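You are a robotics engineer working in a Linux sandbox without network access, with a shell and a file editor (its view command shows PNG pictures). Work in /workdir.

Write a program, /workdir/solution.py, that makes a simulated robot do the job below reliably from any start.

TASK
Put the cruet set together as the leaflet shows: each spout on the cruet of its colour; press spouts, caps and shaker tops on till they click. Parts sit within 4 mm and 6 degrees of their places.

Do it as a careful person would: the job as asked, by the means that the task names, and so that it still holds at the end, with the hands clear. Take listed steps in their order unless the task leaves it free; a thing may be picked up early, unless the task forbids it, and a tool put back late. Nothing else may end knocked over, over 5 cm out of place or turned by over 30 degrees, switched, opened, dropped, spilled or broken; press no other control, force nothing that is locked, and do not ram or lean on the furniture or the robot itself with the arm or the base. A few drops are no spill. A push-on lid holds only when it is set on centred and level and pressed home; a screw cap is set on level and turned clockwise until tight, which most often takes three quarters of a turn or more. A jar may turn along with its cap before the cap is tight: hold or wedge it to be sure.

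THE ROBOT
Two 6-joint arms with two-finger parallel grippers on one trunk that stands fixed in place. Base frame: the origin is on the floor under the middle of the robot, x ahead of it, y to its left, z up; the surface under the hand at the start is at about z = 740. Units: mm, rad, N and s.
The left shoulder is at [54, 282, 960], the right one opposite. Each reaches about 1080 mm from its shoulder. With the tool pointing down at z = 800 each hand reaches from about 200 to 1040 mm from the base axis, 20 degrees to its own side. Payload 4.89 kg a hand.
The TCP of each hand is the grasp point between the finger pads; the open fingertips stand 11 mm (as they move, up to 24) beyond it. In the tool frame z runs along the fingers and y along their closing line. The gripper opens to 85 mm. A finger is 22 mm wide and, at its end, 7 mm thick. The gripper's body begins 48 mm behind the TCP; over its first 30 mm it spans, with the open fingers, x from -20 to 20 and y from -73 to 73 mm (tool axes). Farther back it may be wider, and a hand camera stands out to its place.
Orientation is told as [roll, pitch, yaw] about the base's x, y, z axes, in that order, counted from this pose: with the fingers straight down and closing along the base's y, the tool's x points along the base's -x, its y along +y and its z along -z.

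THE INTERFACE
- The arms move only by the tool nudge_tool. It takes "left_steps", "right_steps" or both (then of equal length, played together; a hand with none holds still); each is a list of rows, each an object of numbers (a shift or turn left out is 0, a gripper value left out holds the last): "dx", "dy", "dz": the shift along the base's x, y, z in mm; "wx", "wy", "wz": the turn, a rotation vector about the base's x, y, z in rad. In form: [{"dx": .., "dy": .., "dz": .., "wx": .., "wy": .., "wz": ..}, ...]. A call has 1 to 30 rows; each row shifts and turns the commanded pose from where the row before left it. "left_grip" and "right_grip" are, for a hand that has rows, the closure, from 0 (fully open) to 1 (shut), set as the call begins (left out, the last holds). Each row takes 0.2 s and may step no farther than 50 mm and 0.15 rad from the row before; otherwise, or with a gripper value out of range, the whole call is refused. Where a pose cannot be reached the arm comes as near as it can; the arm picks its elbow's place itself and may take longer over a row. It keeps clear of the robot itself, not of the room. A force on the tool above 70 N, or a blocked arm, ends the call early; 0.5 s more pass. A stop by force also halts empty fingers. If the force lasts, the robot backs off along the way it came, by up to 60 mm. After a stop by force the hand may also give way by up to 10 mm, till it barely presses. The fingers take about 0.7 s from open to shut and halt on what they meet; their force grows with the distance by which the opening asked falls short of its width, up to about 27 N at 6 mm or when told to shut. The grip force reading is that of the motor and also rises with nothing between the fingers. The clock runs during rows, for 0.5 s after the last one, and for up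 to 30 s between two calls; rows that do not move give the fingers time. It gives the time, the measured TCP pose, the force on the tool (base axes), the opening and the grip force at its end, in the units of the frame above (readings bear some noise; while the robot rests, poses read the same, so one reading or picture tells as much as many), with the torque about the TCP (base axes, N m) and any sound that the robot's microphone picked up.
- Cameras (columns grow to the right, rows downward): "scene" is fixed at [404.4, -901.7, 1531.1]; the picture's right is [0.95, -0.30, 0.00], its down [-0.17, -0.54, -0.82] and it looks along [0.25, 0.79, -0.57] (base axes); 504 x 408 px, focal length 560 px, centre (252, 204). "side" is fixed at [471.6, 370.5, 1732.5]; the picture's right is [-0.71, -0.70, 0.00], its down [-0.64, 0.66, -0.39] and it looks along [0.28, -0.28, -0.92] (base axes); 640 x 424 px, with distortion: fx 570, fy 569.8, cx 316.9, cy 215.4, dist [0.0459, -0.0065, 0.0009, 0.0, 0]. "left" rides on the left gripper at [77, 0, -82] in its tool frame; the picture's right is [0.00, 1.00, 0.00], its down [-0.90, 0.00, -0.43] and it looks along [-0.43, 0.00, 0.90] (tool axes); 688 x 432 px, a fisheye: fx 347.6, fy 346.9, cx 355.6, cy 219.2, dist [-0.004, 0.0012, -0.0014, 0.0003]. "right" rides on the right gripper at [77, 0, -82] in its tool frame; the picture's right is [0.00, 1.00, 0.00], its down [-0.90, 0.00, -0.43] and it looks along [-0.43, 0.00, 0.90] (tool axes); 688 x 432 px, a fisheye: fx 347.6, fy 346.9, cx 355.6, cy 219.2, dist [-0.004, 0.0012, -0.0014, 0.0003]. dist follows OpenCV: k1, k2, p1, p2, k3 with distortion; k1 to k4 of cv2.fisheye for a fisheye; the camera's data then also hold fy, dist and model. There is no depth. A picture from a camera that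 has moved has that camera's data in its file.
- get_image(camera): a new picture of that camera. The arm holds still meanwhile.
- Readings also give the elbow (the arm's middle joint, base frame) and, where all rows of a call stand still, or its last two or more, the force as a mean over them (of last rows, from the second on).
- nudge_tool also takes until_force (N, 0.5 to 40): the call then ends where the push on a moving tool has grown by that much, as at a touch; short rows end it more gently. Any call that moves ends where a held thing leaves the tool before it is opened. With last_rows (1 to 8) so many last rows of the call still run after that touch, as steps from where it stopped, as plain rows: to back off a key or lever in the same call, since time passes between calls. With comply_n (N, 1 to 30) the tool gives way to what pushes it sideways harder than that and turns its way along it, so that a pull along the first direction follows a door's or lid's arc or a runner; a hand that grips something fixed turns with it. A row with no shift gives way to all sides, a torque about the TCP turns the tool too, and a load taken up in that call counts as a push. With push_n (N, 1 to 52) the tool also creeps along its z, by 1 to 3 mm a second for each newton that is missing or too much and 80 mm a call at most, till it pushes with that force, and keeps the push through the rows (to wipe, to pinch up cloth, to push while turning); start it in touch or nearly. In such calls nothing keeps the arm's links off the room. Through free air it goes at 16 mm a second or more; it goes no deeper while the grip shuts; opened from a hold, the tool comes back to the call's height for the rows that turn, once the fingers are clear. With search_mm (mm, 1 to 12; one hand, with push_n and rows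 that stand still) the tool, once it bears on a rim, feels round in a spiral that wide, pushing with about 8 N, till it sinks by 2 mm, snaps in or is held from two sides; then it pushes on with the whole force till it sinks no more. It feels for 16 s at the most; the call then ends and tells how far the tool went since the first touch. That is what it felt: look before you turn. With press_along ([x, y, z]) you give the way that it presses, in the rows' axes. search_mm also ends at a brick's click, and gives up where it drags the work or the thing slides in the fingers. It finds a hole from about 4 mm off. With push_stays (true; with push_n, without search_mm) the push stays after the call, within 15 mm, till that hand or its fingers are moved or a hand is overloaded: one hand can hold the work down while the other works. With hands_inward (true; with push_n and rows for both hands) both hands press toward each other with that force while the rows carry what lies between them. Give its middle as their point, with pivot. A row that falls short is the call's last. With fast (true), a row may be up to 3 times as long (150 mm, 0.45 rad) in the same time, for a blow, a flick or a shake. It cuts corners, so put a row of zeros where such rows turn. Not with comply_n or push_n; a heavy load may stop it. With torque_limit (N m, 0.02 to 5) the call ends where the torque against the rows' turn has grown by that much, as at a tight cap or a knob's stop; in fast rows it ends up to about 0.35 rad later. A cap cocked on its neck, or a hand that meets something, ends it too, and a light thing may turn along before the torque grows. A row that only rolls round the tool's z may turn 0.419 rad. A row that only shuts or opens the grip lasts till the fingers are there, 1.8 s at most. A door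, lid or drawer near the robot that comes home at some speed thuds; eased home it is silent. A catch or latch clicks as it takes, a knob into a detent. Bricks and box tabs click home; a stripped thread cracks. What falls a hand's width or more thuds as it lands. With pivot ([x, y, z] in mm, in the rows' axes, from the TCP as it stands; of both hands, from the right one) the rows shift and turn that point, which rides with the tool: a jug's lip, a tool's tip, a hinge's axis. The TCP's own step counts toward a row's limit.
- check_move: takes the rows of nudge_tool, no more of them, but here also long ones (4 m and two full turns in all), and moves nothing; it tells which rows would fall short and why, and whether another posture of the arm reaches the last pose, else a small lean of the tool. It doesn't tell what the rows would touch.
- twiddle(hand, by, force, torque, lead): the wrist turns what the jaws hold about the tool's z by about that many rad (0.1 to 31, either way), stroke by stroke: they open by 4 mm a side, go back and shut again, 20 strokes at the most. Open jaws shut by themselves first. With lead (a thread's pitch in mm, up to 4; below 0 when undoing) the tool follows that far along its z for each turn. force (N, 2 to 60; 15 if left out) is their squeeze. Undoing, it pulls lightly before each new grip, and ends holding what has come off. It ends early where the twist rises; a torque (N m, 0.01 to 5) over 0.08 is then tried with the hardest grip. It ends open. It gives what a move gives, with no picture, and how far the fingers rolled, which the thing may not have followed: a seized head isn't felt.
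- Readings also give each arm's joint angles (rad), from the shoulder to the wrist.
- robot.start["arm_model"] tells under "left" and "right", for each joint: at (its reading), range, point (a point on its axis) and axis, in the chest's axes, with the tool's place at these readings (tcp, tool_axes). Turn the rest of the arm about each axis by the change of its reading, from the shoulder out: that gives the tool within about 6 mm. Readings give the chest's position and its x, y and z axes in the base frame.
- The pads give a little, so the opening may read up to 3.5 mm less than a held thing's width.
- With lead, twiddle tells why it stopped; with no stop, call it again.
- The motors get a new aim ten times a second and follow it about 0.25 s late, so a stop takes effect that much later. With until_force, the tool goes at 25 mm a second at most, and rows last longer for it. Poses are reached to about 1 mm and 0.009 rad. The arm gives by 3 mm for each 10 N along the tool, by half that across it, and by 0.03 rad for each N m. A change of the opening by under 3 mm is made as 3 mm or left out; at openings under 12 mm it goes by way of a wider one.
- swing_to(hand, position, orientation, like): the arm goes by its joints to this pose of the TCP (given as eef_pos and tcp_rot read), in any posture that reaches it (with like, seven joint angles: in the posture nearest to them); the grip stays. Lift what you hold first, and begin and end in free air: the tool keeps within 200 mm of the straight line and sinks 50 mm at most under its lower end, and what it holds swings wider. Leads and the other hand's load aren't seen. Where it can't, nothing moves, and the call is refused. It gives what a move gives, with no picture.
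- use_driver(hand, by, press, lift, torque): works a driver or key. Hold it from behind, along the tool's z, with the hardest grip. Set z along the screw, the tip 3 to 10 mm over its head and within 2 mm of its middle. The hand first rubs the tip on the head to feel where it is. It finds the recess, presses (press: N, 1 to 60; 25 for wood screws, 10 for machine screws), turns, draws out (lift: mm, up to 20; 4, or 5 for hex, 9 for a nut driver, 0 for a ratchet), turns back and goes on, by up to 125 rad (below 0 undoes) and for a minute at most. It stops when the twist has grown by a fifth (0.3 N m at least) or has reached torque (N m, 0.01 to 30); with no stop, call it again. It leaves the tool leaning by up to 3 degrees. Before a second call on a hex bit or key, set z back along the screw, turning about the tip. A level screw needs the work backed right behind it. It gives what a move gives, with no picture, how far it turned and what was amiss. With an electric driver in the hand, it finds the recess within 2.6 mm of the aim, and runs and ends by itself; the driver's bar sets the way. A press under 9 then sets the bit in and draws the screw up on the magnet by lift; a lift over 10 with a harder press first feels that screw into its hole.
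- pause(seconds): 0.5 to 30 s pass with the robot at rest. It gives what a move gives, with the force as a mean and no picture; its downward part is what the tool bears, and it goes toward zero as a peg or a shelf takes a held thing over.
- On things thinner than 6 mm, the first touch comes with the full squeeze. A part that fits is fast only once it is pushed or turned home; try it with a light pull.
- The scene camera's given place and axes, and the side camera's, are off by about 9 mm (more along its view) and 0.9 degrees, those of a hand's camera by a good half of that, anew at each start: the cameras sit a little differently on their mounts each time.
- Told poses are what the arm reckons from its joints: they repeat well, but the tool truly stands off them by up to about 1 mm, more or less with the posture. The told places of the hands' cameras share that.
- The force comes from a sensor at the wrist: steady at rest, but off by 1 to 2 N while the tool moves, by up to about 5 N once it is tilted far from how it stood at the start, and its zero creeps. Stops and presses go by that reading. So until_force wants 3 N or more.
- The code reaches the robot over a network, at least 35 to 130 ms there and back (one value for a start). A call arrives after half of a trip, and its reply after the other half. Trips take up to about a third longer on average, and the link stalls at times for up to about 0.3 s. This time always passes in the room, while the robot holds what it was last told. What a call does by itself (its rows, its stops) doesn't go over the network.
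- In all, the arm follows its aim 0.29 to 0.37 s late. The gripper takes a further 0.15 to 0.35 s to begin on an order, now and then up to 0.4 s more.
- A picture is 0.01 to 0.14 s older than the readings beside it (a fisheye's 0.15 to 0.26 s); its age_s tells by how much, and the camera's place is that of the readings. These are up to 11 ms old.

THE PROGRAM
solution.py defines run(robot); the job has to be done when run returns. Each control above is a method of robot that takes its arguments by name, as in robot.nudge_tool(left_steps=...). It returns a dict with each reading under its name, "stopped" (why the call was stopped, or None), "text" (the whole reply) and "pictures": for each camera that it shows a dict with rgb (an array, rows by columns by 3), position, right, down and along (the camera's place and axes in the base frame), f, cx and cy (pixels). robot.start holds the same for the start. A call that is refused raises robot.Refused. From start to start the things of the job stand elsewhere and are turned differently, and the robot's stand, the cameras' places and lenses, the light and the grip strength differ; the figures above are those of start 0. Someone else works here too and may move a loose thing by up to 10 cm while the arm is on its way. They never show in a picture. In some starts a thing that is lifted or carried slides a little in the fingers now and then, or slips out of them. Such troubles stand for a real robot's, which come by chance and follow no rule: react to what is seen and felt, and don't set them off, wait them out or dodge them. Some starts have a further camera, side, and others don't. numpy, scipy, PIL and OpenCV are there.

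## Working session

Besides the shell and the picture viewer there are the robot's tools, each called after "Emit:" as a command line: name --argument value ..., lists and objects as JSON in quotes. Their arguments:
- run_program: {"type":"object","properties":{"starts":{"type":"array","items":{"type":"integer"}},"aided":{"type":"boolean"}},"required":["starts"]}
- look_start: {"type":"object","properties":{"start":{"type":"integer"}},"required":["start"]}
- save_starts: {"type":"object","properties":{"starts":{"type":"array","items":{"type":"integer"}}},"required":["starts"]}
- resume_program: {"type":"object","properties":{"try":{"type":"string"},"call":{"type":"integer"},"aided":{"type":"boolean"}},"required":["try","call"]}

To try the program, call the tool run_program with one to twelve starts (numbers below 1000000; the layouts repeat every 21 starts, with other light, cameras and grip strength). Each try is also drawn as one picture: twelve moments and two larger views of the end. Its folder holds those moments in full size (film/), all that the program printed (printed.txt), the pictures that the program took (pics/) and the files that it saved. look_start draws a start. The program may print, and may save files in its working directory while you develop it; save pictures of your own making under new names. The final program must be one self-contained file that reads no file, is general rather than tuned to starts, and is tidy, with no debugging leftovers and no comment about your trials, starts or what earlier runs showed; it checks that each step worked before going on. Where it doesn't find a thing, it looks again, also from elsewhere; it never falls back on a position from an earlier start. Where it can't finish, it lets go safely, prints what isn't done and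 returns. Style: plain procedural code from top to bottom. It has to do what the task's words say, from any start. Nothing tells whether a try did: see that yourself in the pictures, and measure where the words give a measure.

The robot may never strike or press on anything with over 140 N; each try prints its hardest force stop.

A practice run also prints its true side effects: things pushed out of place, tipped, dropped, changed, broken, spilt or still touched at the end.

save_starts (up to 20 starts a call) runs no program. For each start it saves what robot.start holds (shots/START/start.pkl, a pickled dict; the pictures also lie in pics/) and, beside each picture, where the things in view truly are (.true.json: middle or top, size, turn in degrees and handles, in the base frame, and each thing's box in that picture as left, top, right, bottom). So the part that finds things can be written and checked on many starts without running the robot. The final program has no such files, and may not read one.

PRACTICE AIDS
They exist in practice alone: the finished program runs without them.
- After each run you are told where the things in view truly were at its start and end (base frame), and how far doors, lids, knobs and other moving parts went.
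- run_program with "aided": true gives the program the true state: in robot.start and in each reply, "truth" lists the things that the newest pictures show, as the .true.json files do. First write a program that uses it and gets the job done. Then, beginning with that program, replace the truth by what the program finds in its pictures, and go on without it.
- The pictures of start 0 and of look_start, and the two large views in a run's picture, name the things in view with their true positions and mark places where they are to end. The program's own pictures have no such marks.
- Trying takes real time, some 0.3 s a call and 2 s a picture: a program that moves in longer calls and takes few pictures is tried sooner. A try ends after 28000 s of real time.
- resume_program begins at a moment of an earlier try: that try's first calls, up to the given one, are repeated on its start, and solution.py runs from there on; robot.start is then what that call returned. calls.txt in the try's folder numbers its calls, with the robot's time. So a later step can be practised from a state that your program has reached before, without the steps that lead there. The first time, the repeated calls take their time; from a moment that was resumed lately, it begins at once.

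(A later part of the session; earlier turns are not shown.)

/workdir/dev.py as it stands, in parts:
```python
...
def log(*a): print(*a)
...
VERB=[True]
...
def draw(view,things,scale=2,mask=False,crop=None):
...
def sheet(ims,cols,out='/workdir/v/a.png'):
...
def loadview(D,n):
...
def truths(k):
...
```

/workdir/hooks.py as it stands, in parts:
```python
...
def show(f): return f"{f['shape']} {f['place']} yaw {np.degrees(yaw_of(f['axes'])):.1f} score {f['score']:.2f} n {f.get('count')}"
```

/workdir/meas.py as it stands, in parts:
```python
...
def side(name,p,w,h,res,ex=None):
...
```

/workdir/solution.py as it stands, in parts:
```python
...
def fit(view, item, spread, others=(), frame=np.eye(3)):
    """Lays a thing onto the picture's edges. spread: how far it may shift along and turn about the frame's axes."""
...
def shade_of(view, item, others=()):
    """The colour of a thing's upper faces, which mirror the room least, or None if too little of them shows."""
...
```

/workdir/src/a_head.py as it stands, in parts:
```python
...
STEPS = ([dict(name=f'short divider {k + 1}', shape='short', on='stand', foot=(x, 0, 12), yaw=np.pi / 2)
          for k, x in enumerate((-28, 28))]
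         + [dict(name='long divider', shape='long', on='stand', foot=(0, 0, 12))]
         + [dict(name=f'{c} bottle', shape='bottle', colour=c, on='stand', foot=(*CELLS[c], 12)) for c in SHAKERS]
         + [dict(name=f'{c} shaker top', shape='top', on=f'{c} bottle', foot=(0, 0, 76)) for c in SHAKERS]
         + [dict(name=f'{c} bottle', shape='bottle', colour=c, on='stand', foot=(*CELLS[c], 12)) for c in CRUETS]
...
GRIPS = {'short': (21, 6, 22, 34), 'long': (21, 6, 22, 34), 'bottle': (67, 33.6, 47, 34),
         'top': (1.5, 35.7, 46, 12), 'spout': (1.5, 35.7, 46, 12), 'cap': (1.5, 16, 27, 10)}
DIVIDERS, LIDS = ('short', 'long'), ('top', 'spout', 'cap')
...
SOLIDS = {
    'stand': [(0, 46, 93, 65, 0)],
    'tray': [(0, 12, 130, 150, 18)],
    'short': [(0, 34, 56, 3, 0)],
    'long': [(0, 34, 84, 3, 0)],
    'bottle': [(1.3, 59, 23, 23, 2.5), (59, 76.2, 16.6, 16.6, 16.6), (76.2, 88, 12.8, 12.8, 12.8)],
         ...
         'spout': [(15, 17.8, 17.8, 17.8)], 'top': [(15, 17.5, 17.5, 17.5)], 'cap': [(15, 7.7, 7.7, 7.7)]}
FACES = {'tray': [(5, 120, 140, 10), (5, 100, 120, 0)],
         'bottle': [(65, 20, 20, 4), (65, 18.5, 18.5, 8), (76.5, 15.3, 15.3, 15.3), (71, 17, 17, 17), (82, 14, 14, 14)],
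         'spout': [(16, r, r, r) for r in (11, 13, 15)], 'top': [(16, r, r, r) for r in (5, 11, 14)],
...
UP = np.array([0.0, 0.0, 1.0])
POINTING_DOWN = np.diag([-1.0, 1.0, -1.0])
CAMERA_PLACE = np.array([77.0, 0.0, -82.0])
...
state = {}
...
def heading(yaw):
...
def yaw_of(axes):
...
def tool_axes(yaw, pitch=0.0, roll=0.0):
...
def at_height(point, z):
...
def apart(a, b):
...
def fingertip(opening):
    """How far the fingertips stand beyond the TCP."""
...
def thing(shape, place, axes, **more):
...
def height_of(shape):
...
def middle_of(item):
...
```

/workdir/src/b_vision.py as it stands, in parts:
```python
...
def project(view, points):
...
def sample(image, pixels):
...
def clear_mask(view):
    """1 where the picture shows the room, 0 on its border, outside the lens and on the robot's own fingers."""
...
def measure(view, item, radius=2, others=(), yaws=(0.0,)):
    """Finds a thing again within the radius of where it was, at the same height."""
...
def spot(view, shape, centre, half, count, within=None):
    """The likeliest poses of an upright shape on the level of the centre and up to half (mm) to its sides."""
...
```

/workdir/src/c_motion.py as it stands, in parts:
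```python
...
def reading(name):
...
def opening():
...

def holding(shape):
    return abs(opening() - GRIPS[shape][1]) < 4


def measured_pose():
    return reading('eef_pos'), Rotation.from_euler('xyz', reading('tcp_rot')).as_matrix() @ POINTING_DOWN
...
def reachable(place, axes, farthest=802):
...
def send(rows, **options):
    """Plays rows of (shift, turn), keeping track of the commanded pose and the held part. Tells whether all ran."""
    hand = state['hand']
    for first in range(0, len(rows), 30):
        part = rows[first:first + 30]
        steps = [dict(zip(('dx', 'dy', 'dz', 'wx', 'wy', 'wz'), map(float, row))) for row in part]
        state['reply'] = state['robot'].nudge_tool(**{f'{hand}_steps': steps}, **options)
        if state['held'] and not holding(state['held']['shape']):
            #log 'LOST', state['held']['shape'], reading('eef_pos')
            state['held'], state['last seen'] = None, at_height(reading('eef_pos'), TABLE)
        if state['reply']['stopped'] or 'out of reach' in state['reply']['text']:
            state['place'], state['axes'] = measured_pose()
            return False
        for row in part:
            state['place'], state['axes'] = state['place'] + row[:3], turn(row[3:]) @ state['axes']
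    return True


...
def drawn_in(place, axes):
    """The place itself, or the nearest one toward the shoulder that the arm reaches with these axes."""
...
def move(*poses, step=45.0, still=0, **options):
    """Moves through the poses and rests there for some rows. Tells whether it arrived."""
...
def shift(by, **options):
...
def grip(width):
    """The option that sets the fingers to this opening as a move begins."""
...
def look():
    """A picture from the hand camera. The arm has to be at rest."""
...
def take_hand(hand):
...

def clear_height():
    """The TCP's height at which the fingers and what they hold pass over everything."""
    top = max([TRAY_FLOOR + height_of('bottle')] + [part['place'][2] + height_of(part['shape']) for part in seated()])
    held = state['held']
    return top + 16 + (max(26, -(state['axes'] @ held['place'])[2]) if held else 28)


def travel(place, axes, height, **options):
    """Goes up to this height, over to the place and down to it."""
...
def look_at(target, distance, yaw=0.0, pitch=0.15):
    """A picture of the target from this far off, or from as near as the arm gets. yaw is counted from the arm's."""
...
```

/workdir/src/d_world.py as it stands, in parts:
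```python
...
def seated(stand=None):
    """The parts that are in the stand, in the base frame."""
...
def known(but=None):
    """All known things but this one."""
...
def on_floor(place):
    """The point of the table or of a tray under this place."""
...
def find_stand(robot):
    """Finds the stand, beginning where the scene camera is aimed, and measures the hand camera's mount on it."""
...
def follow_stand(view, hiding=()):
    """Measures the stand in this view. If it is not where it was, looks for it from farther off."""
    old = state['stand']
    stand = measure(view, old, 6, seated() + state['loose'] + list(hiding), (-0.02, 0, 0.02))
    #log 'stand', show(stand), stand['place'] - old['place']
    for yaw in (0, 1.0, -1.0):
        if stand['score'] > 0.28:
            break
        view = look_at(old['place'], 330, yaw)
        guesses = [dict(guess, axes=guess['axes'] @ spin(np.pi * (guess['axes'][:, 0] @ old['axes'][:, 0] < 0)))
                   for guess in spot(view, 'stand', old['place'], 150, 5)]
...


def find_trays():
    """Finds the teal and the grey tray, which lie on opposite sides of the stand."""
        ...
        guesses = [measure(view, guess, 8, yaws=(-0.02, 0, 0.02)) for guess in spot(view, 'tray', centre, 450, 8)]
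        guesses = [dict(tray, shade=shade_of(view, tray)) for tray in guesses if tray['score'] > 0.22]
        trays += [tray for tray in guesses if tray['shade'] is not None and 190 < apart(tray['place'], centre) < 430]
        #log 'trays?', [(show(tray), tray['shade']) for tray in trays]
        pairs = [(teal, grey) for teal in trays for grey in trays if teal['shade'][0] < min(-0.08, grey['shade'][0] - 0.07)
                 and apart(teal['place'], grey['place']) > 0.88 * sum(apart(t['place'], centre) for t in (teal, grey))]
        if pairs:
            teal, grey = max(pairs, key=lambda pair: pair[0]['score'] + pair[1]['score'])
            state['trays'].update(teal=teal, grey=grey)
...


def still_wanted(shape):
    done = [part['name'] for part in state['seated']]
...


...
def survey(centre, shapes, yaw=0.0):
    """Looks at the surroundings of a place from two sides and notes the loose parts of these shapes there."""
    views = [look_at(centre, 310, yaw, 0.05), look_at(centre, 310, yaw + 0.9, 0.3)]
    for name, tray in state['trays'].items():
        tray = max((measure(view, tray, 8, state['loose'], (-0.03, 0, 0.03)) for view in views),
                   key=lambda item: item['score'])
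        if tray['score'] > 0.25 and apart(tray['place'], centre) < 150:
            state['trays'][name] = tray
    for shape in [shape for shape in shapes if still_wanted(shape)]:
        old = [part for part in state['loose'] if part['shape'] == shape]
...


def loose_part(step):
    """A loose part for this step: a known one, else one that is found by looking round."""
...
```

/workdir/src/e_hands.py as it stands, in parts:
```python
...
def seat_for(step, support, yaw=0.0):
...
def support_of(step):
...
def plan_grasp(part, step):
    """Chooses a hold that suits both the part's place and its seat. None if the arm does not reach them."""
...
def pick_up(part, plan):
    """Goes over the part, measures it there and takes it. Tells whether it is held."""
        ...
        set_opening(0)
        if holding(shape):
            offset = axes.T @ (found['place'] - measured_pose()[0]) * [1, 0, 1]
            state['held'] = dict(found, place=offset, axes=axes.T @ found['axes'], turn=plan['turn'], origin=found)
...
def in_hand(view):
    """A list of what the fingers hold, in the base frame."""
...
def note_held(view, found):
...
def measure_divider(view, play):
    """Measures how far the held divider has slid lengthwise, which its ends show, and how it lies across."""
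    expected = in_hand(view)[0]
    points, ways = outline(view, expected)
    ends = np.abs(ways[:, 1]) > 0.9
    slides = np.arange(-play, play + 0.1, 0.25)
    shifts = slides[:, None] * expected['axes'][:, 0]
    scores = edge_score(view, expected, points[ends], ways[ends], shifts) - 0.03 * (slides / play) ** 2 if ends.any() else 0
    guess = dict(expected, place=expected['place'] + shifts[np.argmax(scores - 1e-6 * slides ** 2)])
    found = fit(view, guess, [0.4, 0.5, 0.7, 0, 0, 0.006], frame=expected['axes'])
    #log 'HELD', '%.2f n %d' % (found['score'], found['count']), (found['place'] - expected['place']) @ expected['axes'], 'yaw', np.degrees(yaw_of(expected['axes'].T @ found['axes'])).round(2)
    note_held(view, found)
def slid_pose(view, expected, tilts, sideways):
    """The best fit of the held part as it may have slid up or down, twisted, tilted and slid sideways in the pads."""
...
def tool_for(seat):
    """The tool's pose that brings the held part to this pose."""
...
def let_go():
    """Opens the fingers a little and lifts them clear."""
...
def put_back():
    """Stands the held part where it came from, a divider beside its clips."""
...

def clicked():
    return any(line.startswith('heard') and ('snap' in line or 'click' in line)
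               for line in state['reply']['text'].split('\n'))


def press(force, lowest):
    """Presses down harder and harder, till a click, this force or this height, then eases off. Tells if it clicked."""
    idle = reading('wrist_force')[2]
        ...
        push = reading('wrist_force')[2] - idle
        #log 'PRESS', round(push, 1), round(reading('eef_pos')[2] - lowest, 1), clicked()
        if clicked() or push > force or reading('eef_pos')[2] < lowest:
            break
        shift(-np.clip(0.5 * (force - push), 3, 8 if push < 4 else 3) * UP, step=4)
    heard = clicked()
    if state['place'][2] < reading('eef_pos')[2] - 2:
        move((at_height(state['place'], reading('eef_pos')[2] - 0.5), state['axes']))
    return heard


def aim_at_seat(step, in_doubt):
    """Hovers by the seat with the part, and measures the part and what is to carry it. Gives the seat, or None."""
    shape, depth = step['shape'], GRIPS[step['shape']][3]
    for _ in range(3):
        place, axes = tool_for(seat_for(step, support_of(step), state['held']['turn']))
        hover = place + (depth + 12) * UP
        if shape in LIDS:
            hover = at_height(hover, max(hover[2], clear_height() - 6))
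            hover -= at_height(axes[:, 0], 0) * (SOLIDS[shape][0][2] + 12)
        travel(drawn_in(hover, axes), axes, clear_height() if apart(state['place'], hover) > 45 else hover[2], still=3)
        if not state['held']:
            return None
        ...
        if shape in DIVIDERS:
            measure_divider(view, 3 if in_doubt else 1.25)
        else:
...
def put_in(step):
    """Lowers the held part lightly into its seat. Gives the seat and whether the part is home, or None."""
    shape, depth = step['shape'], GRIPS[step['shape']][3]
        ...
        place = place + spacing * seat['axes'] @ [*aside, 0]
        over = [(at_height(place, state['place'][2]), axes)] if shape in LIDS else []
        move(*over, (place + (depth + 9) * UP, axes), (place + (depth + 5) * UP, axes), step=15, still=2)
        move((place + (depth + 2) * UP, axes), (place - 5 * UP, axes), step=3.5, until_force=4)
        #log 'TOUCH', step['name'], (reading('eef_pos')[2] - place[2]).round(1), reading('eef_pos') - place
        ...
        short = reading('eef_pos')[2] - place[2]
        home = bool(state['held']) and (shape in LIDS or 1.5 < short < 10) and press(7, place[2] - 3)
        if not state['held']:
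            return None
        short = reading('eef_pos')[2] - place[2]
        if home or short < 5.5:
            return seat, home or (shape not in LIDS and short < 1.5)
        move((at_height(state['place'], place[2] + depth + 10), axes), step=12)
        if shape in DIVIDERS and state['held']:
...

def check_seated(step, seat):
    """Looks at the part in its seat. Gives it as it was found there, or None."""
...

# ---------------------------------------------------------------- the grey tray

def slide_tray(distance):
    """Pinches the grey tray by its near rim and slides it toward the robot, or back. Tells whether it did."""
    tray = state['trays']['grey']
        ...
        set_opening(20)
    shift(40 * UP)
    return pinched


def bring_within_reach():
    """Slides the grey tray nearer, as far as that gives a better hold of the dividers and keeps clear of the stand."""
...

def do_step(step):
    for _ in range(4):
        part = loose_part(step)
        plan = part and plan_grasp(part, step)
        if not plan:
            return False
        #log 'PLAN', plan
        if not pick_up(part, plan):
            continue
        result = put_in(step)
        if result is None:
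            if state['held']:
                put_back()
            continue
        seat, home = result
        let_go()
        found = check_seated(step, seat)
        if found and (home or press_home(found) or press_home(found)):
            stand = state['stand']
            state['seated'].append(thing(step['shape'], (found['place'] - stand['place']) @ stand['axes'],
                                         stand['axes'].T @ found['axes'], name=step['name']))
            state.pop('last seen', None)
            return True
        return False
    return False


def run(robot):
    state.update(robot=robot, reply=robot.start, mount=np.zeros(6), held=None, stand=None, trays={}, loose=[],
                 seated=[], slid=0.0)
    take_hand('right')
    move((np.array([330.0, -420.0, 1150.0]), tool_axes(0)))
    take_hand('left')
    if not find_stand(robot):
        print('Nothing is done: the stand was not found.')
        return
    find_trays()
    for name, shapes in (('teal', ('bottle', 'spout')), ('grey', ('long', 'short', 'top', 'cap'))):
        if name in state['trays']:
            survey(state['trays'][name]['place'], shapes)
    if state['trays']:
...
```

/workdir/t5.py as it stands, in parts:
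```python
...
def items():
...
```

```bash
cd /workdir && cat > t6.py <<'E'
from dev import *
from multiprocessing import Pool
VERB[0]=False
def tealness(view,tray):
    g=np.linspace(-1,1,21); pts=tray['place']+np.array([[120*x,140*y,5] for x in g for y in g])@tray['axes'].T
    px=project(view,pts); px=px[sample(clear_mask(view),px)>.99]
    c=sample(view['rgb'],px)+1.0
    r=np.log(c[:,0]/c[:,1]); return np.percentile(r,25),len(px)/441
def work(D):
    try: v=loadview(D,7); v['state']
    except Exception: return
    state.update(v['state']); centre=state['stand']['place']
    T=truths(int(D.split('start')[1][:-1])%21)
    b=[t['place'] for t in T if t['shape']=='bottle']; s=[t['place'] for t in T if t['shape']=='spout']
    teal=np.mean(b,0)*.62+np.mean(s,0)*.38; grey=min([t['place'] for t in T if t['shape']=='short'],key=lambda p:np.hypot(*p[:2]))
    gs=[measure(v,g,8,yaws=(-.02,0,.02)) for g in spot(v,'tray',centre,450,8)]
    out=[]
    for g in gs:
        if 190<apart(g['place'],centre)<430 and g['score']>.15:
            k='T' if apart(g['place'],teal)<45 else 'G' if apart(g['place'],grey)<45 else 'x'
            out.append((k,g['score'],g['count'],*tealness(v,g)))
    return D[-8:-1],out
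if __name__=='__main__':
    for r in Pool(2).map(work,sorted(glob.glob('runs/01[0-3]_*/'))):
        if r: print(r[0][-3:],' '.join('%s %.2f/%d/%.2f'%o[:4] for o in sorted(r[1],key=lambda o:(o[0],-o[1]))))
E
python3 t6.py
```

```text
rt1 G 0.36/557/-0.05 T 0.35/470/-0.35 x 0.22/435/0.03 x 0.17/777/-0.31 x 0.17/524/0.03
t13 G 0.46/571/0.03 T 0.36/499/-0.30 x 0.39/391/0.07 x 0.17/509/0.00
rt6 G 0.45/549/-0.02 T 0.37/699/-0.36 x 0.26/499/0.03
t21 G 0.45/583/0.00 T 0.40/623/-0.34 x 0.29/405/-0.34 x 0.16/481/0.05
t22 G 0.43/581/0.00 T 0.40/484/-0.33 x 0.26/489/0.07 x 0.18/811/-0.26
t23 G 0.40/559/-0.01 T 0.35/702/-0.39 x 0.26/462/-0.39 x 0.26/453/0.02
t24 G 0.39/600/0.01 T 0.38/555/-0.29 x 0.22/468/0.04
t25 G 0.45/675/-0.04 T 0.40/557/-0.40 x 0.27/463/0.05 x 0.16/692/0.03
t26 G 0.45/571/0.00 T 0.36/519/-0.34 x 0.25/377/0.05 x 0.24/508/0.28 x 0.23/515/0.05
t28 G 0.44/587/0.02 T 0.31/494/-0.28 x 0.42/285/-0.28 x 0.28/438/0.07 x 0.17/574/0.07
t29 G 0.41/576/0.04 T 0.41/587/-0.27 x 0.34/355/-0.28 x 0.24/466/0.05 x 0.15/541/0.00
t30 G 0.34/583/-0.01 T 0.43/699/-0.37 x 0.31/422/-0.38 x 0.28/479/0.04
t31 G 0.45/558/0.04 T 0.40/602/-0.32 x 0.26/474/0.07
t32 G 0.48/556/-0.03 T 0.38/586/-0.39 x 0.21/510/0.01 x 0.15/406/0.00
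t33 G 0.41/566/-0.01 T 0.37/606/-0.31 x 0.23/453/0.01 x 0.19/459/0.04
t22 G 0.42/584/0.00 T 0.41/484/-0.33 x 0.25/485/0.07 x 0.18/815/-0.27
t23 G 0.39/559/-0.01 T 0.35/702/-0.38 x 0.28/459/-0.39 x 0.25/458/0.02
t24 G 0.38/599/0.01 T 0.38/554/-0.29 x 0.21/470/0.04
t29 G 0.41/575/0.04 T 0.40/592/-0.27 x 0.34/353/-0.28 x 0.22/464/0.05 x 0.16/543/0.00
t32 G 0.48/556/-0.03 T 0.38/582/-0.39 x 0.20/512/0.01
t33 G 0.41/565/-0.01 T 0.38/608/-0.31 x 0.20/450/0.01
t34 G 0.41/581/0.03 T 0.36/494/-0.28 x 0.41/371/0.07
t35 G 0.40/601/-0.06 T 0.33/473/-0.33 x 0.23/423/-0.01 x 0.17/540/-0.03
t36 G 0.50/591/-0.08 T 0.37/699/-0.46 x 0.27/462/-0.45
t37 G 0.41/582/0.04 T 0.36/535/-0.25 x 0.36/403/0.04 x 0.35/315/-0.26
t38 G 0.47/569/0.02 T 0.46/699/-0.34 x 0.32/422/-0.34 x 0.19/497/0.05
t39 G 0.45/614/-0.06 T 0.39/676/-0.43 x 0.30/469/-0.02 x 0.29/429/-0.42 x 0.20/426/-0.01
t40 G 0.41/594/0.08 T 0.39/558/-0.26 x 0.28/466/0.11 x 0.17/653/0.10 x 0.17/459/0.10
t44 G 0.41/561/0.00 T 0.38/702/-0.34 x 0.27/448/-0.34 x 0.27/472/0.03
t47 G 0.48/576/-0.05 T 0.36/526/-0.39 x 0.22/501/-0.01
t48 G 0.43/579/-0.05 T 0.28/701/-0.38 x 0.27/497/0.02
t49 G 0.48/591/-0.03 T 0.35/495/-0.38 x 0.23/439/0.01 x 0.15/560/-0.00
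t52 G 0.39/574/-0.01 T 0.39/599/-0.36 x 0.27/450/0.06 x 0.26/367/-0.35
```

```bash
cd /workdir && cp -r src src_0013 && python3 - <<'E'
def sub(f,*pairs):
    s=open(f).read()
    for a,b in pairs:
        assert s.count(a)==1,(f,a,s.count(a))
        s=s.replace(a,b)
    open(f,'w').write(s)

sub('src/a_head.py',("""FACES = {'tray': [(5, 120, 140, 10), (5, 100, 120, 0)],
         'bottle'""","""FACES = {'bottle'"""))
sub('src/c_motion.py',
("""def holding(shape):
    return abs(opening() - GRIPS[shape][1]) < 4


""",""),
("""        if state['held'] and not holding(state['held']['shape']):
""","""        sounds = ' '.join(line for line in state['reply']['text'].split('\\n') if line.startswith('heard'))
        state['clicked'] |= 'snap' in sounds or 'click' in sounds
        if state['held'] and opening() < 3:
"""),
('''keeping track of the commanded pose and the held part. Tells''','''keeping track of the pose, of clicks and of the held part. Tells'''),
("""    return top + 16 + (max(26, -(state['axes'] @ held['place'])[2]) if held else 28)""",
"""    return top + (max(42, play_of(held) - (state['axes'] @ held['place'])[2]) if held else 44)"""),
("""def clear_height():""",'''def play_of(part):
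    """The room to leave under a carried part, which may slide down between the pads."""
    return 24 if part['shape'] == 'bottle' else 14


def clear_height():'''))
sub('src/d_world.py',
("""    #log 'stand', show(stand), stand['place'] - old['place']
""","""    #log 'stand', show(stand), stand['place'] - old['place']
    if stand['count'] < 200 and fit(view, old, [0.5, 0.5, 0, 0, 0, 0], seated() + list(hiding))['score'] > 0.2:
        return True
"""),
('''def find_trays():''','''def redness(view, tray):
    """The logarithm of red to green on the greenest quarter of a tray's floor."""
    grid = np.linspace(-1, 1, 21)
    pixels = project(view, tray['place'] + np.array([[120 * x, 140 * y, 4] for x in grid for y in grid]) @ tray['axes'].T)
    red, green, _ = sample(view['rgb'], pixels[sample(clear_mask(view), pixels) > 0.99]).T + 1.0
    return np.percentile(np.log(red / green), 25)


def find_trays():'''),
("""        guesses = [dict(tray, shade=shade_of(view, tray)) for tray in guesses if tray['score'] > 0.22]
        trays += [tray for tray in guesses if tray['shade'] is not None and 190 < apart(tray['place'], centre) < 430]
        #log 'trays?', [(show(tray), tray['shade']) for tray in trays]
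        pairs = [(teal, grey) for teal in trays for grey in trays if teal['shade'][0] < min(-0.08, grey['shade'][0] - 0.07)
""","""        trays += [dict(tray, redness=redness(view, tray)) for tray in guesses
                  if tray['score'] > 0.22 and tray['count'] > 400 and 190 < apart(tray['place'], centre) < 430]
        #log 'trays?', [(show(tray), tray['redness']) for tray in trays]
        pairs = [(teal, grey) for teal in trays for grey in trays if teal['redness'] < grey['redness'] - 0.15
"""),
("key=lambda pair: pair[0]['score'] + pair[1]['score'])","key=lambda pair: sum(tray['score'] * tray['count'] for tray in pair))"),
("""    for name, tray in state['trays'].items():
        tray = max((measure(view, tray, 8, state['loose'], (-0.03, 0, 0.03)) for view in views),
                   key=lambda item: item['score'])
        if tray['score'] > 0.25 and apart(tray['place'], centre) < 150:
            state['trays'][name] = tray
""","""    for name, tray in state['trays'].items():
        if apart(tray['place'], centre) < 150:
            follow_tray(name, views)
"""),
('''def still_wanted(shape):''','''def follow_tray(name, views):
    """Measures a tray anew, near where it was or else anywhere in the first of these views."""
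    old = state['trays'][name]
    for guesses in ([old], spot(views[0], 'tray', old['place'], 130, 3)):
        tray = max((measure(view, guess, 8, state['loose'], (-0.03, 0, 0.03)) for view in views for guess in guesses),
                   key=lambda item: item['score'])
        #log 'TRAY', name, show(tray), tray['place'] - old['place']
        if tray['score'] > 0.25:
            state['trays'][name] = tray
            return


def still_wanted(shape):'''))
sub('src/e_hands.py',
("        if holding(shape):\n","        if abs(opening() - width) < 4:\n"),
('''    expected = in_hand(view)[0]
    found = slid_pose(view, expected, [0], [0])
''','''    expected = in_hand(view)[0]
    foot = min(SOLIDS[expected['shape']], key=lambda solid: abs(2 * solid[2] - view['opening']))[0]
    tips = (view['tcp'] + fingertip(view['opening']) * view['tool'][:, 2] - expected['place'])[2]
    if foot > 10 and tips < foot:
        expected['place'] = expected['place'] - (foot + 4 - tips) * UP
        note_held(view, dict(expected, score=1))
        #log 'NOTE narrower hold', view['opening']
    found = slid_pose(view, expected, [0], [0])
'''),
('''def clicked():
    return any(line.startswith('heard') and ('snap' in line or 'click' in line)
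               for line in state['reply']['text'].split('\\n'))


''',''),
(" then eases off. Tells if it clicked."," then eases off."),
("round(reading('eef_pos')[2] - lowest, 1), clicked()","round(reading('eef_pos')[2] - lowest, 1), state['clicked']"),
("if clicked() or push","if state['clicked'] or push"),
("    heard = clicked()\n",""),
("""state['axes']))
    return heard
""","""state['axes']))
"""),
("""        place, axes = tool_for(seat_for(step, support_of(step), state['held']['turn']))
        hover = place + (depth + 12) * UP
        if shape in LIDS:
            hover = at_height(hover, max(hover[2], clear_height() - 6))
            hover -= at_height(axes[:, 0], 0) * (SOLIDS[shape][0][2] + 12)
        travel(drawn_in(hover, axes), axes, clear_height() if apart(state['place'], hover) > 45 else hover[2], still=3)
""","""        hover, axes = hover_pose(seat_for(step, support_of(step), state['held']['turn']))
        travel(hover, axes, clear_height() if apart(state['place'], hover) > 75 else hover[2], still=3)
"""),
("""    shape, depth = step['shape'], GRIPS[step['shape']][3]
    for _ in range(3):
""","""    shape = step['shape']
    for _ in range(3):
"""),
('''def aim_at_seat(''','''def hover_pose(seat):
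    """Where to look from: a lid must not hide its neck, and a divider's end has to show against the stand's floor."""
    shape, half = seat['shape'], SOLIDS[seat['shape']][0][2]
    place, axes = tool_for(seat)
    rise = GRIPS[shape][3] + play_of(seat)
    hover, way = place + rise * UP, heading(yaw_of(axes))
    if shape in LIDS:
        hover = at_height(hover - (half + 12) * way, max(hover[2], clear_height() - 4))
    elif shape in DIVIDERS:
        eye, end = hover + axes @ CAMERA_PLACE - seat['place'], half * way + (rise + 17) * UP
        hover += (half - 30 - (eye + (end - eye) * eye[2] / (eye - end)[2]) @ way) * way
    return drawn_in(hover, axes), axes


def aim_at_seat('''),
("measure_divider(view, 3 if in_doubt else 1.25)","measure_divider(view, 8 if in_doubt else 4)"),
("""        over = [(at_height(place, state['place'][2]), axes)] if shape in LIDS else []
        move(*over, (place + (depth + 9) * UP, axes), (place + (depth + 5) * UP, axes), step=15, still=2)
""","""        state['clicked'] = False
        move((at_height(place, state['place'][2]), axes), (place + (depth + 9) * UP, axes),
             (place + (depth + 5) * UP, axes), step=15, still=2)
"""),
("""        home = bool(state['held']) and (shape in LIDS or 1.5 < short < 10) and press(7, place[2] - 3)
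        if not state['held']:
            return None
        short = reading('eef_pos')[2] - place[2]
        if home or short < 5.5:
            return seat, home or (shape not in LIDS and short < 1.5)
""","""        if state['held'] and (shape in LIDS or 1.5 < short < 10):
            press(11 if shape == 'cap' and short < 4 else 7, place[2] - 3)
        if not state['held']:
            return None
        short = reading('eef_pos')[2] - place[2]
        if state['clicked'] or short < 5.5:
            return dict(seat, short=short)
"""),
("Gives the seat and whether the part is home, or None.","Gives the seat with how far short of it the part is, or None."),
)
s=open('src/e_hands.py').read()
a=s.index('def check_seated'); b=s.index('# ---------------------------------------------------------------- the grey tray')
s=s[:a]+'''def check_seated(seat):
    """Looks at the part in its seat, if need be from a second side. Gives it as it was found there, or None."""
    for yaw in (None, 1.2):
        view = look() if yaw is None else look_at(middle_of(seat), 170, yaw)
        found = measure(view, seat, 2, [] if seat['shape'] in DIVIDERS else known())
        #log 'RESULT', show(found), found['place'] - seat['place']
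        if found['score'] > 0.15:
            return found
    return None


def press_home(part):
    """Presses on a part's top with shut fingers, a lid till it clicks. Gives how far short of its seat it stays."""
    lid = part['shape'] in LIDS
    top = part['place'] + (height_of(part['shape']) + 1.3 * lid) * UP
    axes = tool_axes(yaw_of(state['axes'] @ POINTING_DOWN))
    if not reachable(top + 50 * UP, axes):
        axes = state['axes']
    edge = 9 * np.clip(axes[2, 0] / 0.14, -1, 1) * axes[:, 0]
    place = top + edge - fingertip(0) * axes[:, 2] + 2 * abs(axes[2, 0]) * UP
    move((at_height(place, state['place'][2]), axes), still=2, **grip(12 * (part['shape'] == 'bottle')))
    move((place + 14 * UP, axes), step=15)
    move((place + 3 * UP, axes), step=5, until_force=6)
    press(34 if lid else 12, place[2] - 8)
    short = reading('eef_pos')[2] - place[2]
    #log 'PRESSED', state['clicked'], round(short, 1)
    move((drawn_in(place + 28 * UP, axes), axes))
    return short


'''+s[b:]
a=s.index('def do_step'); 
s=s[:a]+'''def do_step(step):
    """Fetches a part and seats it, beginning anew if it is lost or sits badly. Tells whether it is in its seat."""
    for _ in range(6):
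        part = loose_part(step)
        plan = part and plan_grasp(part, step)
        if not plan:
            return False
        #log 'PLAN', plan
        seat = pick_up(part, plan) and put_in(step)
        if not seat:
            if state['held']:
                put_back()
            continue
        let_go()
        state['last seen'] = on_floor(seat['place'])
        found, short = check_seated(seat), seat['short']
        home = state['clicked'] if step['shape'] in LIDS else short < 1.5
        for _ in range(2):
            if found and not home:
                short = press_home(found)
                home = state['clicked'] if step['shape'] in LIDS else -5 < short < 2.5
        if home or (found and -5 < short < 2.5):
            stand, found = state['stand'], found or seat
            state['seated'].append(thing(step['shape'], (found['place'] - stand['place']) @ stand['axes'],
                                         stand['axes'].T @ found['axes'], name=step['name'], home=home))
            del state['last seen']
            return True
        if found and short > 0:
            state['loose'].append(dict(found, place=found['place'] + short * UP, colour=step.get('colour')))
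    return False


def report():
    """Looks the set over from two sides and prints what is not done."""
    views = [look_at(state['stand']['place'] + 80 * UP, 230, yaw) for yaw in (1.0, 0)]
    parts = {part['name']: part for part in seated()}
    for step in STEPS:
        part = parts.get(step['name'])
        if not part:
            print('Not done:', step['name'])
        elif not part['home']:
            print('In place, but no click was heard:', step['name'])
        elif step['shape'] in LIDS:
            scores = [measure(view, part, 3, known(part))['score'] for view in views]
            #log 'FINAL', step['name'], np.array(scores)
            if max(scores) < 0.13:
                print('Not seen in its place at the end:', step['name'])


def run(robot):
    state.update(robot=robot, reply=robot.start, mount=np.zeros(6), held=None, clicked=False, stand=None, trays={},
                 loose=[], seated=[], slid=0.0)
    take_hand('right')
    move((np.array([330.0, -420.0, 1150.0]), tool_axes(0)))
    take_hand('left')
    if not find_stand(robot):
        print('Nothing is done: the stand was not found.')
        return
    find_trays()
    for name, shapes in (('teal', ('bottle', 'spout')), ('grey', ('long', 'short', 'top', 'cap'))):
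        if name in state['trays']:
            survey(state['trays'][name]['place'], shapes)
    if state['trays']:
        bring_within_reach()
    for step in STEPS:
        #log '=====', step['name']
        if not do_step(step):
            break
        if step['shape'] == 'long':
            put_tray_back()
    #log '=====', 'end'
    put_tray_back()
    report()
'''
s=s.replace('''def bring_within_reach():''','''def put_tray_back():
    for yaw in (0, 0.9, -0.9):
        if abs(state['slid']) > 15:
            follow_tray('grey', [look_at(state['trays']['grey']['place'], 330, yaw)])
            slide_tray(-state['slid'])


def bring_within_reach():''')
s=s.replace("""slides it toward the robot, or back. Tells whether it did.""","slides it toward the robot, or back.").replace("""    shift(40 * UP)
    return pinched
""","""    shift(40 * UP)
""")
open('src/e_hands.py','w').write(s)
E
sed -i "s/notes+=\['noclick'/notes+=['noclick'/" summ.py; python3 build.py hooks.py && grep -n "follow_stand" solution.py
```

```text
646:def follow_stand(view, hiding=()):
1035:        seen = follow_stand(view, in_hand(view))
```

Emit:
run_program --starts '[35,37,47,49]' --aided true

```text
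start 35: the program ran to its end; ended at 553 s after 354 calls; force stops 0; side effects: none; picture: runs/016_start35/film.png
truly, at the start (base frame, mm): marble cruet stand middle [486.0, 563.0, 763.0], turned -24.0 degrees; short divider middle [450.0, 878.0, 761.0], turned -95.0 degrees; short divider middle [504.0, 874.0, 761.0], turned -95.0 degrees; long divider middle [559.0, 869.0, 761.0], turned -95.0 degrees; brown soy cruet middle [528.0, 369.0, 788.0], turned -90.0 degrees; blue vinegar cruet middle [527.0, 289.0, 788.0], turned -90.0 degrees; yellow patis cruet middle [536.0, 221.0, 788.0], turned 110.0 degrees; red ketchup cruet middle [448.0, 369.0, 788.0], turned -90.0 degrees; square salt shaker middle [447.0, 289.0, 788.0], turned -90.0 degrees; square pepper shaker middle [447.0, 209.0, 788.0], turned -90.0 degrees; brown cruet spout middle [309.0, 189.0, 760.0], turned -109.0 degrees; white spout cap middle [348.0, 963.0, 752.0], turned -95.0 degrees; blue cruet spout middle [343.0, 377.0, 760.0], turned -90.0 degrees; white spout cap middle [344.0, 913.0, 752.0], turned -95.0 degrees; yellow cruet spout middle [378.0, 205.0, 760.0], turned 128.0 degrees; white spout cap middle [340.0, 863.0, 752.0], turned -95.0 degrees
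truly, at the end (base frame, mm): marble cruet stand middle [486.0, 563.0, 763.0], turned -24.0 degrees; short divider middle [512.0, 551.0, 769.0], turned -115.0 degrees; short divider middle [461.0, 574.0, 769.0], turned -115.0 degrees; long divider middle [486.0, 563.0, 769.0], turned 155.0 degrees; brown soy cruet middle [526.0, 514.0, 796.0], turned -114.0 degrees; blue vinegar cruet middle [424.0, 560.0, 796.0], turned -25.0 degrees; yellow patis cruet middle [549.0, 566.0, 796.0], turned 156.0 degrees; red ketchup cruet middle [448.0, 611.0, 796.0], turned -25.0 degrees; square salt shaker middle [498.0, 588.0, 796.0], turned -24.0 degrees; square pepper shaker middle [475.0, 537.0, 796.0], turned -27.0 degrees; brown cruet spout middle [526.0, 514.0, 844.0], turned -98.0 degrees; white spout cap middle [448.0, 611.0, 858.0], turned -120.0 degrees; blue cruet spout middle [424.0, 560.0, 844.0], turned -71.0 degrees; white spout cap middle [549.0, 566.0, 858.0], turned -135.0 degrees; yellow cruet spout middle [549.0, 566.0, 844.0], turned 179.0 degrees; white spout cap middle [424.0, 560.0, 858.0], turned -121.0 degrees

start 37: the program ran to its end; ended at 659 s after 379 calls; force stops 0; side effects: none; picture: runs/016_start37/film.png
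truly, at the start (base frame, mm): marble cruet stand middle [756.0, 72.0, 763.0], turned 132.0 degrees; short divider middle [966.0, 332.0, 761.0], turned -124.0 degrees; short divider middle [1012.0, 301.0, 761.0], turned -124.0 degrees; long divider middle [1058.0, 271.0, 761.0], turned -124.0 degrees; brown soy cruet middle [686.0, -85.0, 788.0], turned -135.0 degrees; blue vinegar cruet middle [629.0, -142.0, 788.0], turned -135.0 degrees; yellow patis cruet middle [573.0, -198.0, 788.0], turned -135.0 degrees; red ketchup cruet middle [629.0, -28.0, 788.0], turned -135.0 degrees; square salt shaker middle [573.0, -85.0, 788.0], turned -135.0 degrees; square pepper shaker middle [515.0, -132.0, 788.0], turned 40.0 degrees; brown cruet spout middle [460.0, -28.0, 760.0], turned 151.0 degrees; white spout cap middle [918.0, 454.0, 752.0], turned -124.0 degrees; blue cruet spout middle [560.0, 51.0, 760.0], turned -135.0 degrees; white spout cap middle [890.0, 413.0, 752.0], turned -124.0 degrees; yellow cruet spout middle [448.0, -108.0, 760.0], turned -75.0 degrees; white spout cap middle [862.0, 371.0, 752.0], turned -124.0 degrees
truly, at the end (base frame, mm): marble cruet stand middle [756.0, 72.0, 763.0], turned 132.0 degrees; short divider middle [774.0, 51.0, 769.0], turned -138.0 degrees; short divider middle [737.0, 93.0, 769.0], turned -139.0 degrees; long divider middle [920.0, 358.0, 777.0], turned -125.0 degrees; brown soy cruet middle [686.0, -85.0, 788.0], turned -135.0 degrees; blue vinegar cruet middle [629.0, -142.0, 788.0], turned -135.0 degrees; yellow patis cruet middle [573.0, -198.0, 788.0], turned -135.0 degrees; red ketchup cruet middle [629.0, -28.0, 788.0], turned -135.0 degrees; square salt shaker middle [573.0, -85.0, 788.0], turned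 -135.0 degrees; square pepper shaker middle [515.0, -132.0, 788.0], turned 40.0 degrees; brown cruet spout middle [460.0, -28.0, 760.0], turned 151.0 degrees; white spout cap middle [917.0, 451.0, 752.0], turned -125.0 degrees; blue cruet spout middle [560.0, 51.0, 760.0], turned -135.0 degrees; white spout cap middle [889.0, 410.0, 752.0], turned -125.0 degrees; yellow cruet spout middle [448.0, -108.0, 760.0], turned -75.0 degrees; white spout cap middle [861.0, 369.0, 752.0], turned -125.0 degrees
Not done: long divider
Not done: black bottle
Not done: white bottle
Not done: black shaker top
Not done: white shaker top
Not done: brown bottle
Not done: blue bottle
Not done: yellow bottle
Not done: red bottle
Not done: brown spout
Not done: blue spout
Not done: yellow spout
Not done: red spout
Not done: brown spout cap
Not done: blue spout cap
Not done: yellow spout cap
Not done: red spout cap

start 47: the program ran to its end; ended at 683 s after 413 calls; force stops 0; side effects: none; picture: runs/016_start47/film.png
truly, at the start (base frame, mm): marble cruet stand middle [839.0, 172.0, 763.0], turned 164.0 degrees; short divider middle [1020.0, 394.0, 761.0], turned -133.0 degrees; short divider middle [1060.0, 357.0, 761.0], turned -133.0 degrees; long divider middle [1101.0, 320.0, 761.0], turned -133.0 degrees; brown soy cruet middle [739.0, -9.0, 788.0], turned -135.0 degrees; blue vinegar cruet middle [682.0, -65.0, 788.0], turned -135.0 degrees; yellow patis cruet middle [625.0, -121.0, 788.0], turned -135.0 degrees; red ketchup cruet middle [682.0, 48.0, 788.0], turned -135.0 degrees; square salt shaker middle [620.0, -17.0, 788.0], turned 51.0 degrees; square pepper shaker middle [569.0, -65.0, 788.0], turned -135.0 degrees; brown cruet spout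 middle [465.0, 28.0, 760.0], turned 128.0 degrees; white spout cap middle [992.0, 523.0, 752.0], turned -133.0 degrees; blue cruet spout middle [613.0, 127.0, 760.0], turned -135.0 degrees; white spout cap middle [958.0, 486.0, 752.0], turned -133.0 degrees; yellow cruet spout middle [516.0, -27.0, 760.0], turned 120.0 degrees; white spout cap middle [924.0, 449.0, 752.0], turned -133.0 degrees
truly, at the end (base frame, mm): marble cruet stand middle [839.0, 172.0, 763.0], turned 164.0 degrees; short divider middle [866.0, 164.0, 769.0], turned -106.0 degrees; short divider middle [812.0, 180.0, 769.0], turned -106.0 degrees; long divider middle [839.0, 172.0, 769.0], turned -16.0 degrees; brown soy cruet middle [886.0, 129.0, 796.0], turned -106.0 degrees; blue vinegar cruet middle [778.0, 161.0, 796.0], turned -106.0 degrees; yellow patis cruet middle [901.0, 183.0, 796.0], turned -105.0 degrees; red ketchup cruet middle [794.0, 214.0, 796.0], turned -106.0 degrees; square salt shaker middle [847.0, 199.0, 796.0], turned 74.0 degrees; square pepper shaker middle [833.0, 145.0, 796.0], turned -105.0 degrees; brown cruet spout middle [886.0, 129.0, 844.0], turned 143.0 degrees; white spout cap middle [794.0, 214.0, 858.0], turned -148.0 degrees; blue cruet spout middle [778.0, 161.0, 844.0], turned -136.0 degrees; white spout cap middle [901.0, 183.0, 858.0], turned -147.0 degrees; yellow cruet spout middle [901.0, 183.0, 844.0], turned 149.0 degrees; white spout cap middle [778.0, 161.0, 858.0], turned -148.0 degrees

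start 49: the program ran to its end; ended at 585 s after 361 calls; force stops 0; side effects: none; picture: runs/016_start49/film.png
truly, at the start (base frame, mm): marble cruet stand middle [805.0, 136.0, 763.0], turned -151.0 degrees; short divider middle [1010.0, 379.0, 761.0], turned -125.0 degrees; short divider middle [1055.0, 348.0, 761.0], turned -125.0 degrees; long divider middle [1100.0, 316.0, 761.0], turned -125.0 degrees; brown soy cruet middle [700.0, -39.0, 788.0], turned -133.0 degrees; blue vinegar cruet middle [645.0, -97.0, 788.0], turned -133.0 degrees; yellow patis cruet middle [590.0, -156.0, 788.0], turned -133.0 degrees; red ketchup cruet middle [642.0, 16.0, 788.0], turned -133.0 degrees; square salt shaker middle [587.0, -42.0, 788.0], turned -133.0 degrees; square pepper shaker middle [532.0, -101.0, 788.0], turned -133.0 degrees; brown cruet spout middle [491.0, 8.0, 760.0], turned -133.0 degrees; white spout cap middle [964.0, 502.0, 752.0], turned -125.0 degrees; blue cruet spout middle [570.0, 93.0, 760.0], turned -133.0 degrees; white spout cap middle [936.0, 462.0, 752.0], turned -125.0 degrees; yellow cruet spout middle [472.0, -80.0, 760.0], turned 58.0 degrees; white spout cap middle [907.0, 421.0, 752.0], turned -125.0 degrees
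truly, at the end (base frame, mm): marble cruet stand middle [805.0, 136.0, 763.0], turned -151.0 degrees; short divider middle [780.0, 122.0, 769.0], turned 119.0 degrees; short divider middle [829.0, 149.0, 769.0], turned -62.0 degrees; long divider middle [804.0, 135.0, 769.0], turned -152.0 degrees; brown soy cruet middle [742.0, 133.0, 796.0], turned -61.0 degrees; blue vinegar cruet middle [841.0, 187.0, 796.0], turned -151.0 degrees; yellow patis cruet middle [769.0, 84.0, 796.0], turned -151.0 degrees; red ketchup cruet middle [868.0, 138.0, 796.0], turned -152.0 degrees; square salt shaker middle [819.0, 111.0, 796.0], turned -152.0 degrees; square pepper shaker middle [792.0, 160.0, 796.0], turned -152.0 degrees; brown cruet spout middle [742.0, 133.0, 844.0], turned -106.0 degrees; white spout cap middle [868.0, 138.0, 858.0], turned -158.0 degrees; blue cruet spout middle [841.0, 187.0, 844.0], turned -119.0 degrees; white spout cap middle [769.0, 84.0, 858.0], turned -171.0 degrees; yellow cruet spout middle [769.0, 84.0, 844.0], turned 87.0 degrees; white spout cap middle [841.0, 187.0, 858.0], turned -141.0 degrees
```

```bash
cd /workdir && python3 summ.py 016 | cut -c1-600; python3 digest.py 016 37 "long divider" 45 calls | grep -v "cand\|LOOSE None [ct]" | cut -c1-150 | head -30; grep -h "FINAL" runs/016_start35/log.txt | cut -c7-| paste -sd' '
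```

```text
35 | 20 | brown spout: picks 0.35,0.02,0.37 resurvey; end: picks  touch  | 
37 | 4 | long divider: picks 0.29,0.33,0.31,0.34,0.32,0.33 touch 32.1,31.8,32.4,31.9,30.4,31.4,33.9,32.7,31.7,32.1,32.3,31.9,34.0,32.6,32.5,32.3,32.1,32.1,33.8,33.6,37.1,32.5,32.7,32.3,33.5,32.2,32.0,32.4,32.9,33.3,34.0,33.1,33.5,33.2,33.0,33.2; end: picks  touch  | : red bottle
Not done: brown spout
Not done: blue spout
Not done: yellow spout
Not done: red spout
Not done: brown spout cap
Not done: blue spout cap
Not done: yellow spout cap
Not done: red spout cap
47 | 20 | long divider: picks 0.56,0.56 touch 32.9,33.2,33.3,32.5,32.5,32.4,-0.0; end: picks  touch  | 
49 | 20 | end: picks  touch  | 
===== long divider
PLAN {'yaw': 0.00, 'pitch': 0, 'along': 0, 'turn': 3.14, 'cost': 0.67}
 #56 t=115.0 n=14 d=[183.5 268.3 -21.9] {'left_grip': 0.74} p=[921.2,361.7,824.6] F=[0.6,0.0,0.1] w=22.0 
v18#57 PICK long [961.85 332.5 744.14] yaw 55.4 score 0.29 n 185 [-0.54 -1.55 0.]
 #58 t=117.0 n=5 d=[40.7 -29.4 -14.] p=[961.7,332.6,810.2] F=[-0.2,-0.1,-0.3] w=22.0 
 #59 t=118.7 n=5 d=[0.1 -0.1 -20.8] {'until_force': 8} p=[961.3,332.6,789.9] F=[0.4,0.0,0.0] w=22.0 
 #60 t=120.2 n=1 d=[0. 0. 0.] {'left_grip': 1.0} p=[961.3,332.6,790.0] F=[0.5,0.0,0.1] w=5.9 
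 #61 t=121.5 n=3 d=[0. 0. 14.] p=[961.5,332.5,803.9] F=[0.9,0.0,-0.4] w=5.9 
 #62 t=126.7 n=22 d=[-184. -285.4 42.5] p=[777.2,45.9,846.0] F=[0.1,-0.2,0.0] w=5.9 
v19#63 HELD 0.34 n 124 [-0.04 -0.02 -0.18] yaw -0.42
stand [755.12 73.33 740.14] yaw 131.2 score 0.48 n 299 [-0.52 0.87 0.]
 #64 t=129.0 n=7 d=[-22.5 27.1 -8.8] p=[754.6,72.9,837.3] F=[0.3,0.3,-0.2] w=5.9 
 #65 t=130.5 n=13 d=[0.2 0.4 -44.1] {'until_force': 4} p=[755.0,73.6,830.3] F=[0.3,0.5,-0.2] w=5.9 stopped in row 5: TOUCH
TOUCH long divider 32.1 [-0.01 0.11 32.12]
 TRUTH long divider [755.0, 73.0, 801.0] 131.0 tilt 1 off [-0.26 -0.49 0.27]
 #66 t=131.5 n=1 d=[0. 0. 11.9] p=[755.1,73.7,842.6] F=[0.3,0.1,-0.7] w=5.9 
 #67 t=133.1 n=4 d=[-44.4 -39. 20.] p=[710.3,34.6,863.4] F=[0.7,0.2,0.0] w=5.9 
 #68 t=135.9 n=12 d=[0. 0. -44.] {'until_force': 9} p=[710.5,34.6,832.0] F=[0.3,0.2,1.2] w=5.9 stopped in row 11: TOUCH
LEVEL [-0.12 -0.03 -0.18]
 #69 t=137.8 n=6 d=[67.1 13.5 14.] p=[777.1,48.7,846.2] F=[-0.3,0.4,-0.6] w=5.9 
v20#70 HELD 0.39 n 121 [-0.09 -0.02 -0.28] yaw -0.02
stand [752.29 76.53 740.14] yaw 131.2 score 0.41 n 303 [-2.84 3.19 0.]
 #71 t=140.1 n=7 d=[-25. 28.2 -8.8] p=[752.5,76.3,837.0] F=[0.2,-0.1,0.1] w=5.9 
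 #72 t=141.7 n=13 d=[-0.1 0.2 -43.8] {'until_force': 4} p=[752.6,76.0,830.1] F=[0.2,0.2,0.0] w=5.9 stopped in row 5: TOUCH
TOUCH long divider 31.8 [0.34 -0.63 31.82]
 TRUTH long divider [752.0, 75.0, 801.0] 132.0 tilt 2 off [-0.34 -1.01 -0.04]
 #73 t=142.8 n=2 d=[0. 0. 12.2] p=[752.1,76.8,842.3] F=[0.4,-0.8,-0.5] w=5.9 
 #74 t=144.3 n=4 d=[-44.7 -38.2 20.] p=[707.1,38.2,862.6] F=[0.5,0.3,0.3] w=5.9 
 #75 t=147.2 n=12 d=[0. 0. -44.] {'until_force': 9} p=[707.6,38.2,831.7] F=[0.6,-0.2,0.1] w=5.9 stopped in row 11: TOUCH
LEVEL [-0.25 0.42 -0.58]
black shaker top [0.34 0.39] white shaker top [0.27 0.24] brown spout [0.27 0.24] blue spout [0.25 0.29] yellow spout [0.35 0.36] red spout [0.31 0.24] brown spout cap [0.44 0.47] blue spout cap [0.43 0.46] yellow spout cap [0.46 0.44] red spout cap [0.41 0.46]
```

```bash
cd /workdir && cat > t3.py <<'E'
from dev import *
ims=[]
for D,n in (('runs/016_start37/',19),('runs/016_start37/',20),('runs/016_start47/',20),('runs/016_start47/',13)):
    v=loadview(D,n); state.update(v['state'])
    ims.append(draw(v,in_hand(v)+[dict(state['stand'],others=seated()+in_hand(v))],1.15))
sheet(ims,2)
E
python3 t3.py;  python3 digest.py 016 47 "long divider" 16| cut -c1-150| grep -v "cand\|LEVEL"
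```

```text
===== long divider
PLAN {'yaw': 3.14, 'pitch': 0.3, 'along': 0, 'turn': 0.00, 'cost': 2.31}
v18#58 PICK long yaw 47.7 score 0.56 n 169 [2.21 -1.28 0.]
v19#64 HELD 0.43 n 110 [3.07 0.01 0.03] yaw 0.43
stand yaw 164.6 score 0.40 n 363 [0.15 0.24 0.]
TOUCH long divider 32.9 [0.45 0.58 32.93]
 TRUTH long divider [844.0, 171.0, 802.0] -16.0 tilt 1 off [-4.21 -0.85 -0.99]
v20#71 HELD 0.42 n 110 [1.84 0.01 0.08] yaw -0.02
stand yaw 164.6 score 0.37 n 370 [-0.08 0.11 0.]
TOUCH long divider 33.2 [0.25 0.14 33.18]
 TRUTH long divider [845.0, 171.0, 802.0] -16.0 tilt 1 off [-5.25 -0.27 -1.08]
v21#78 
```

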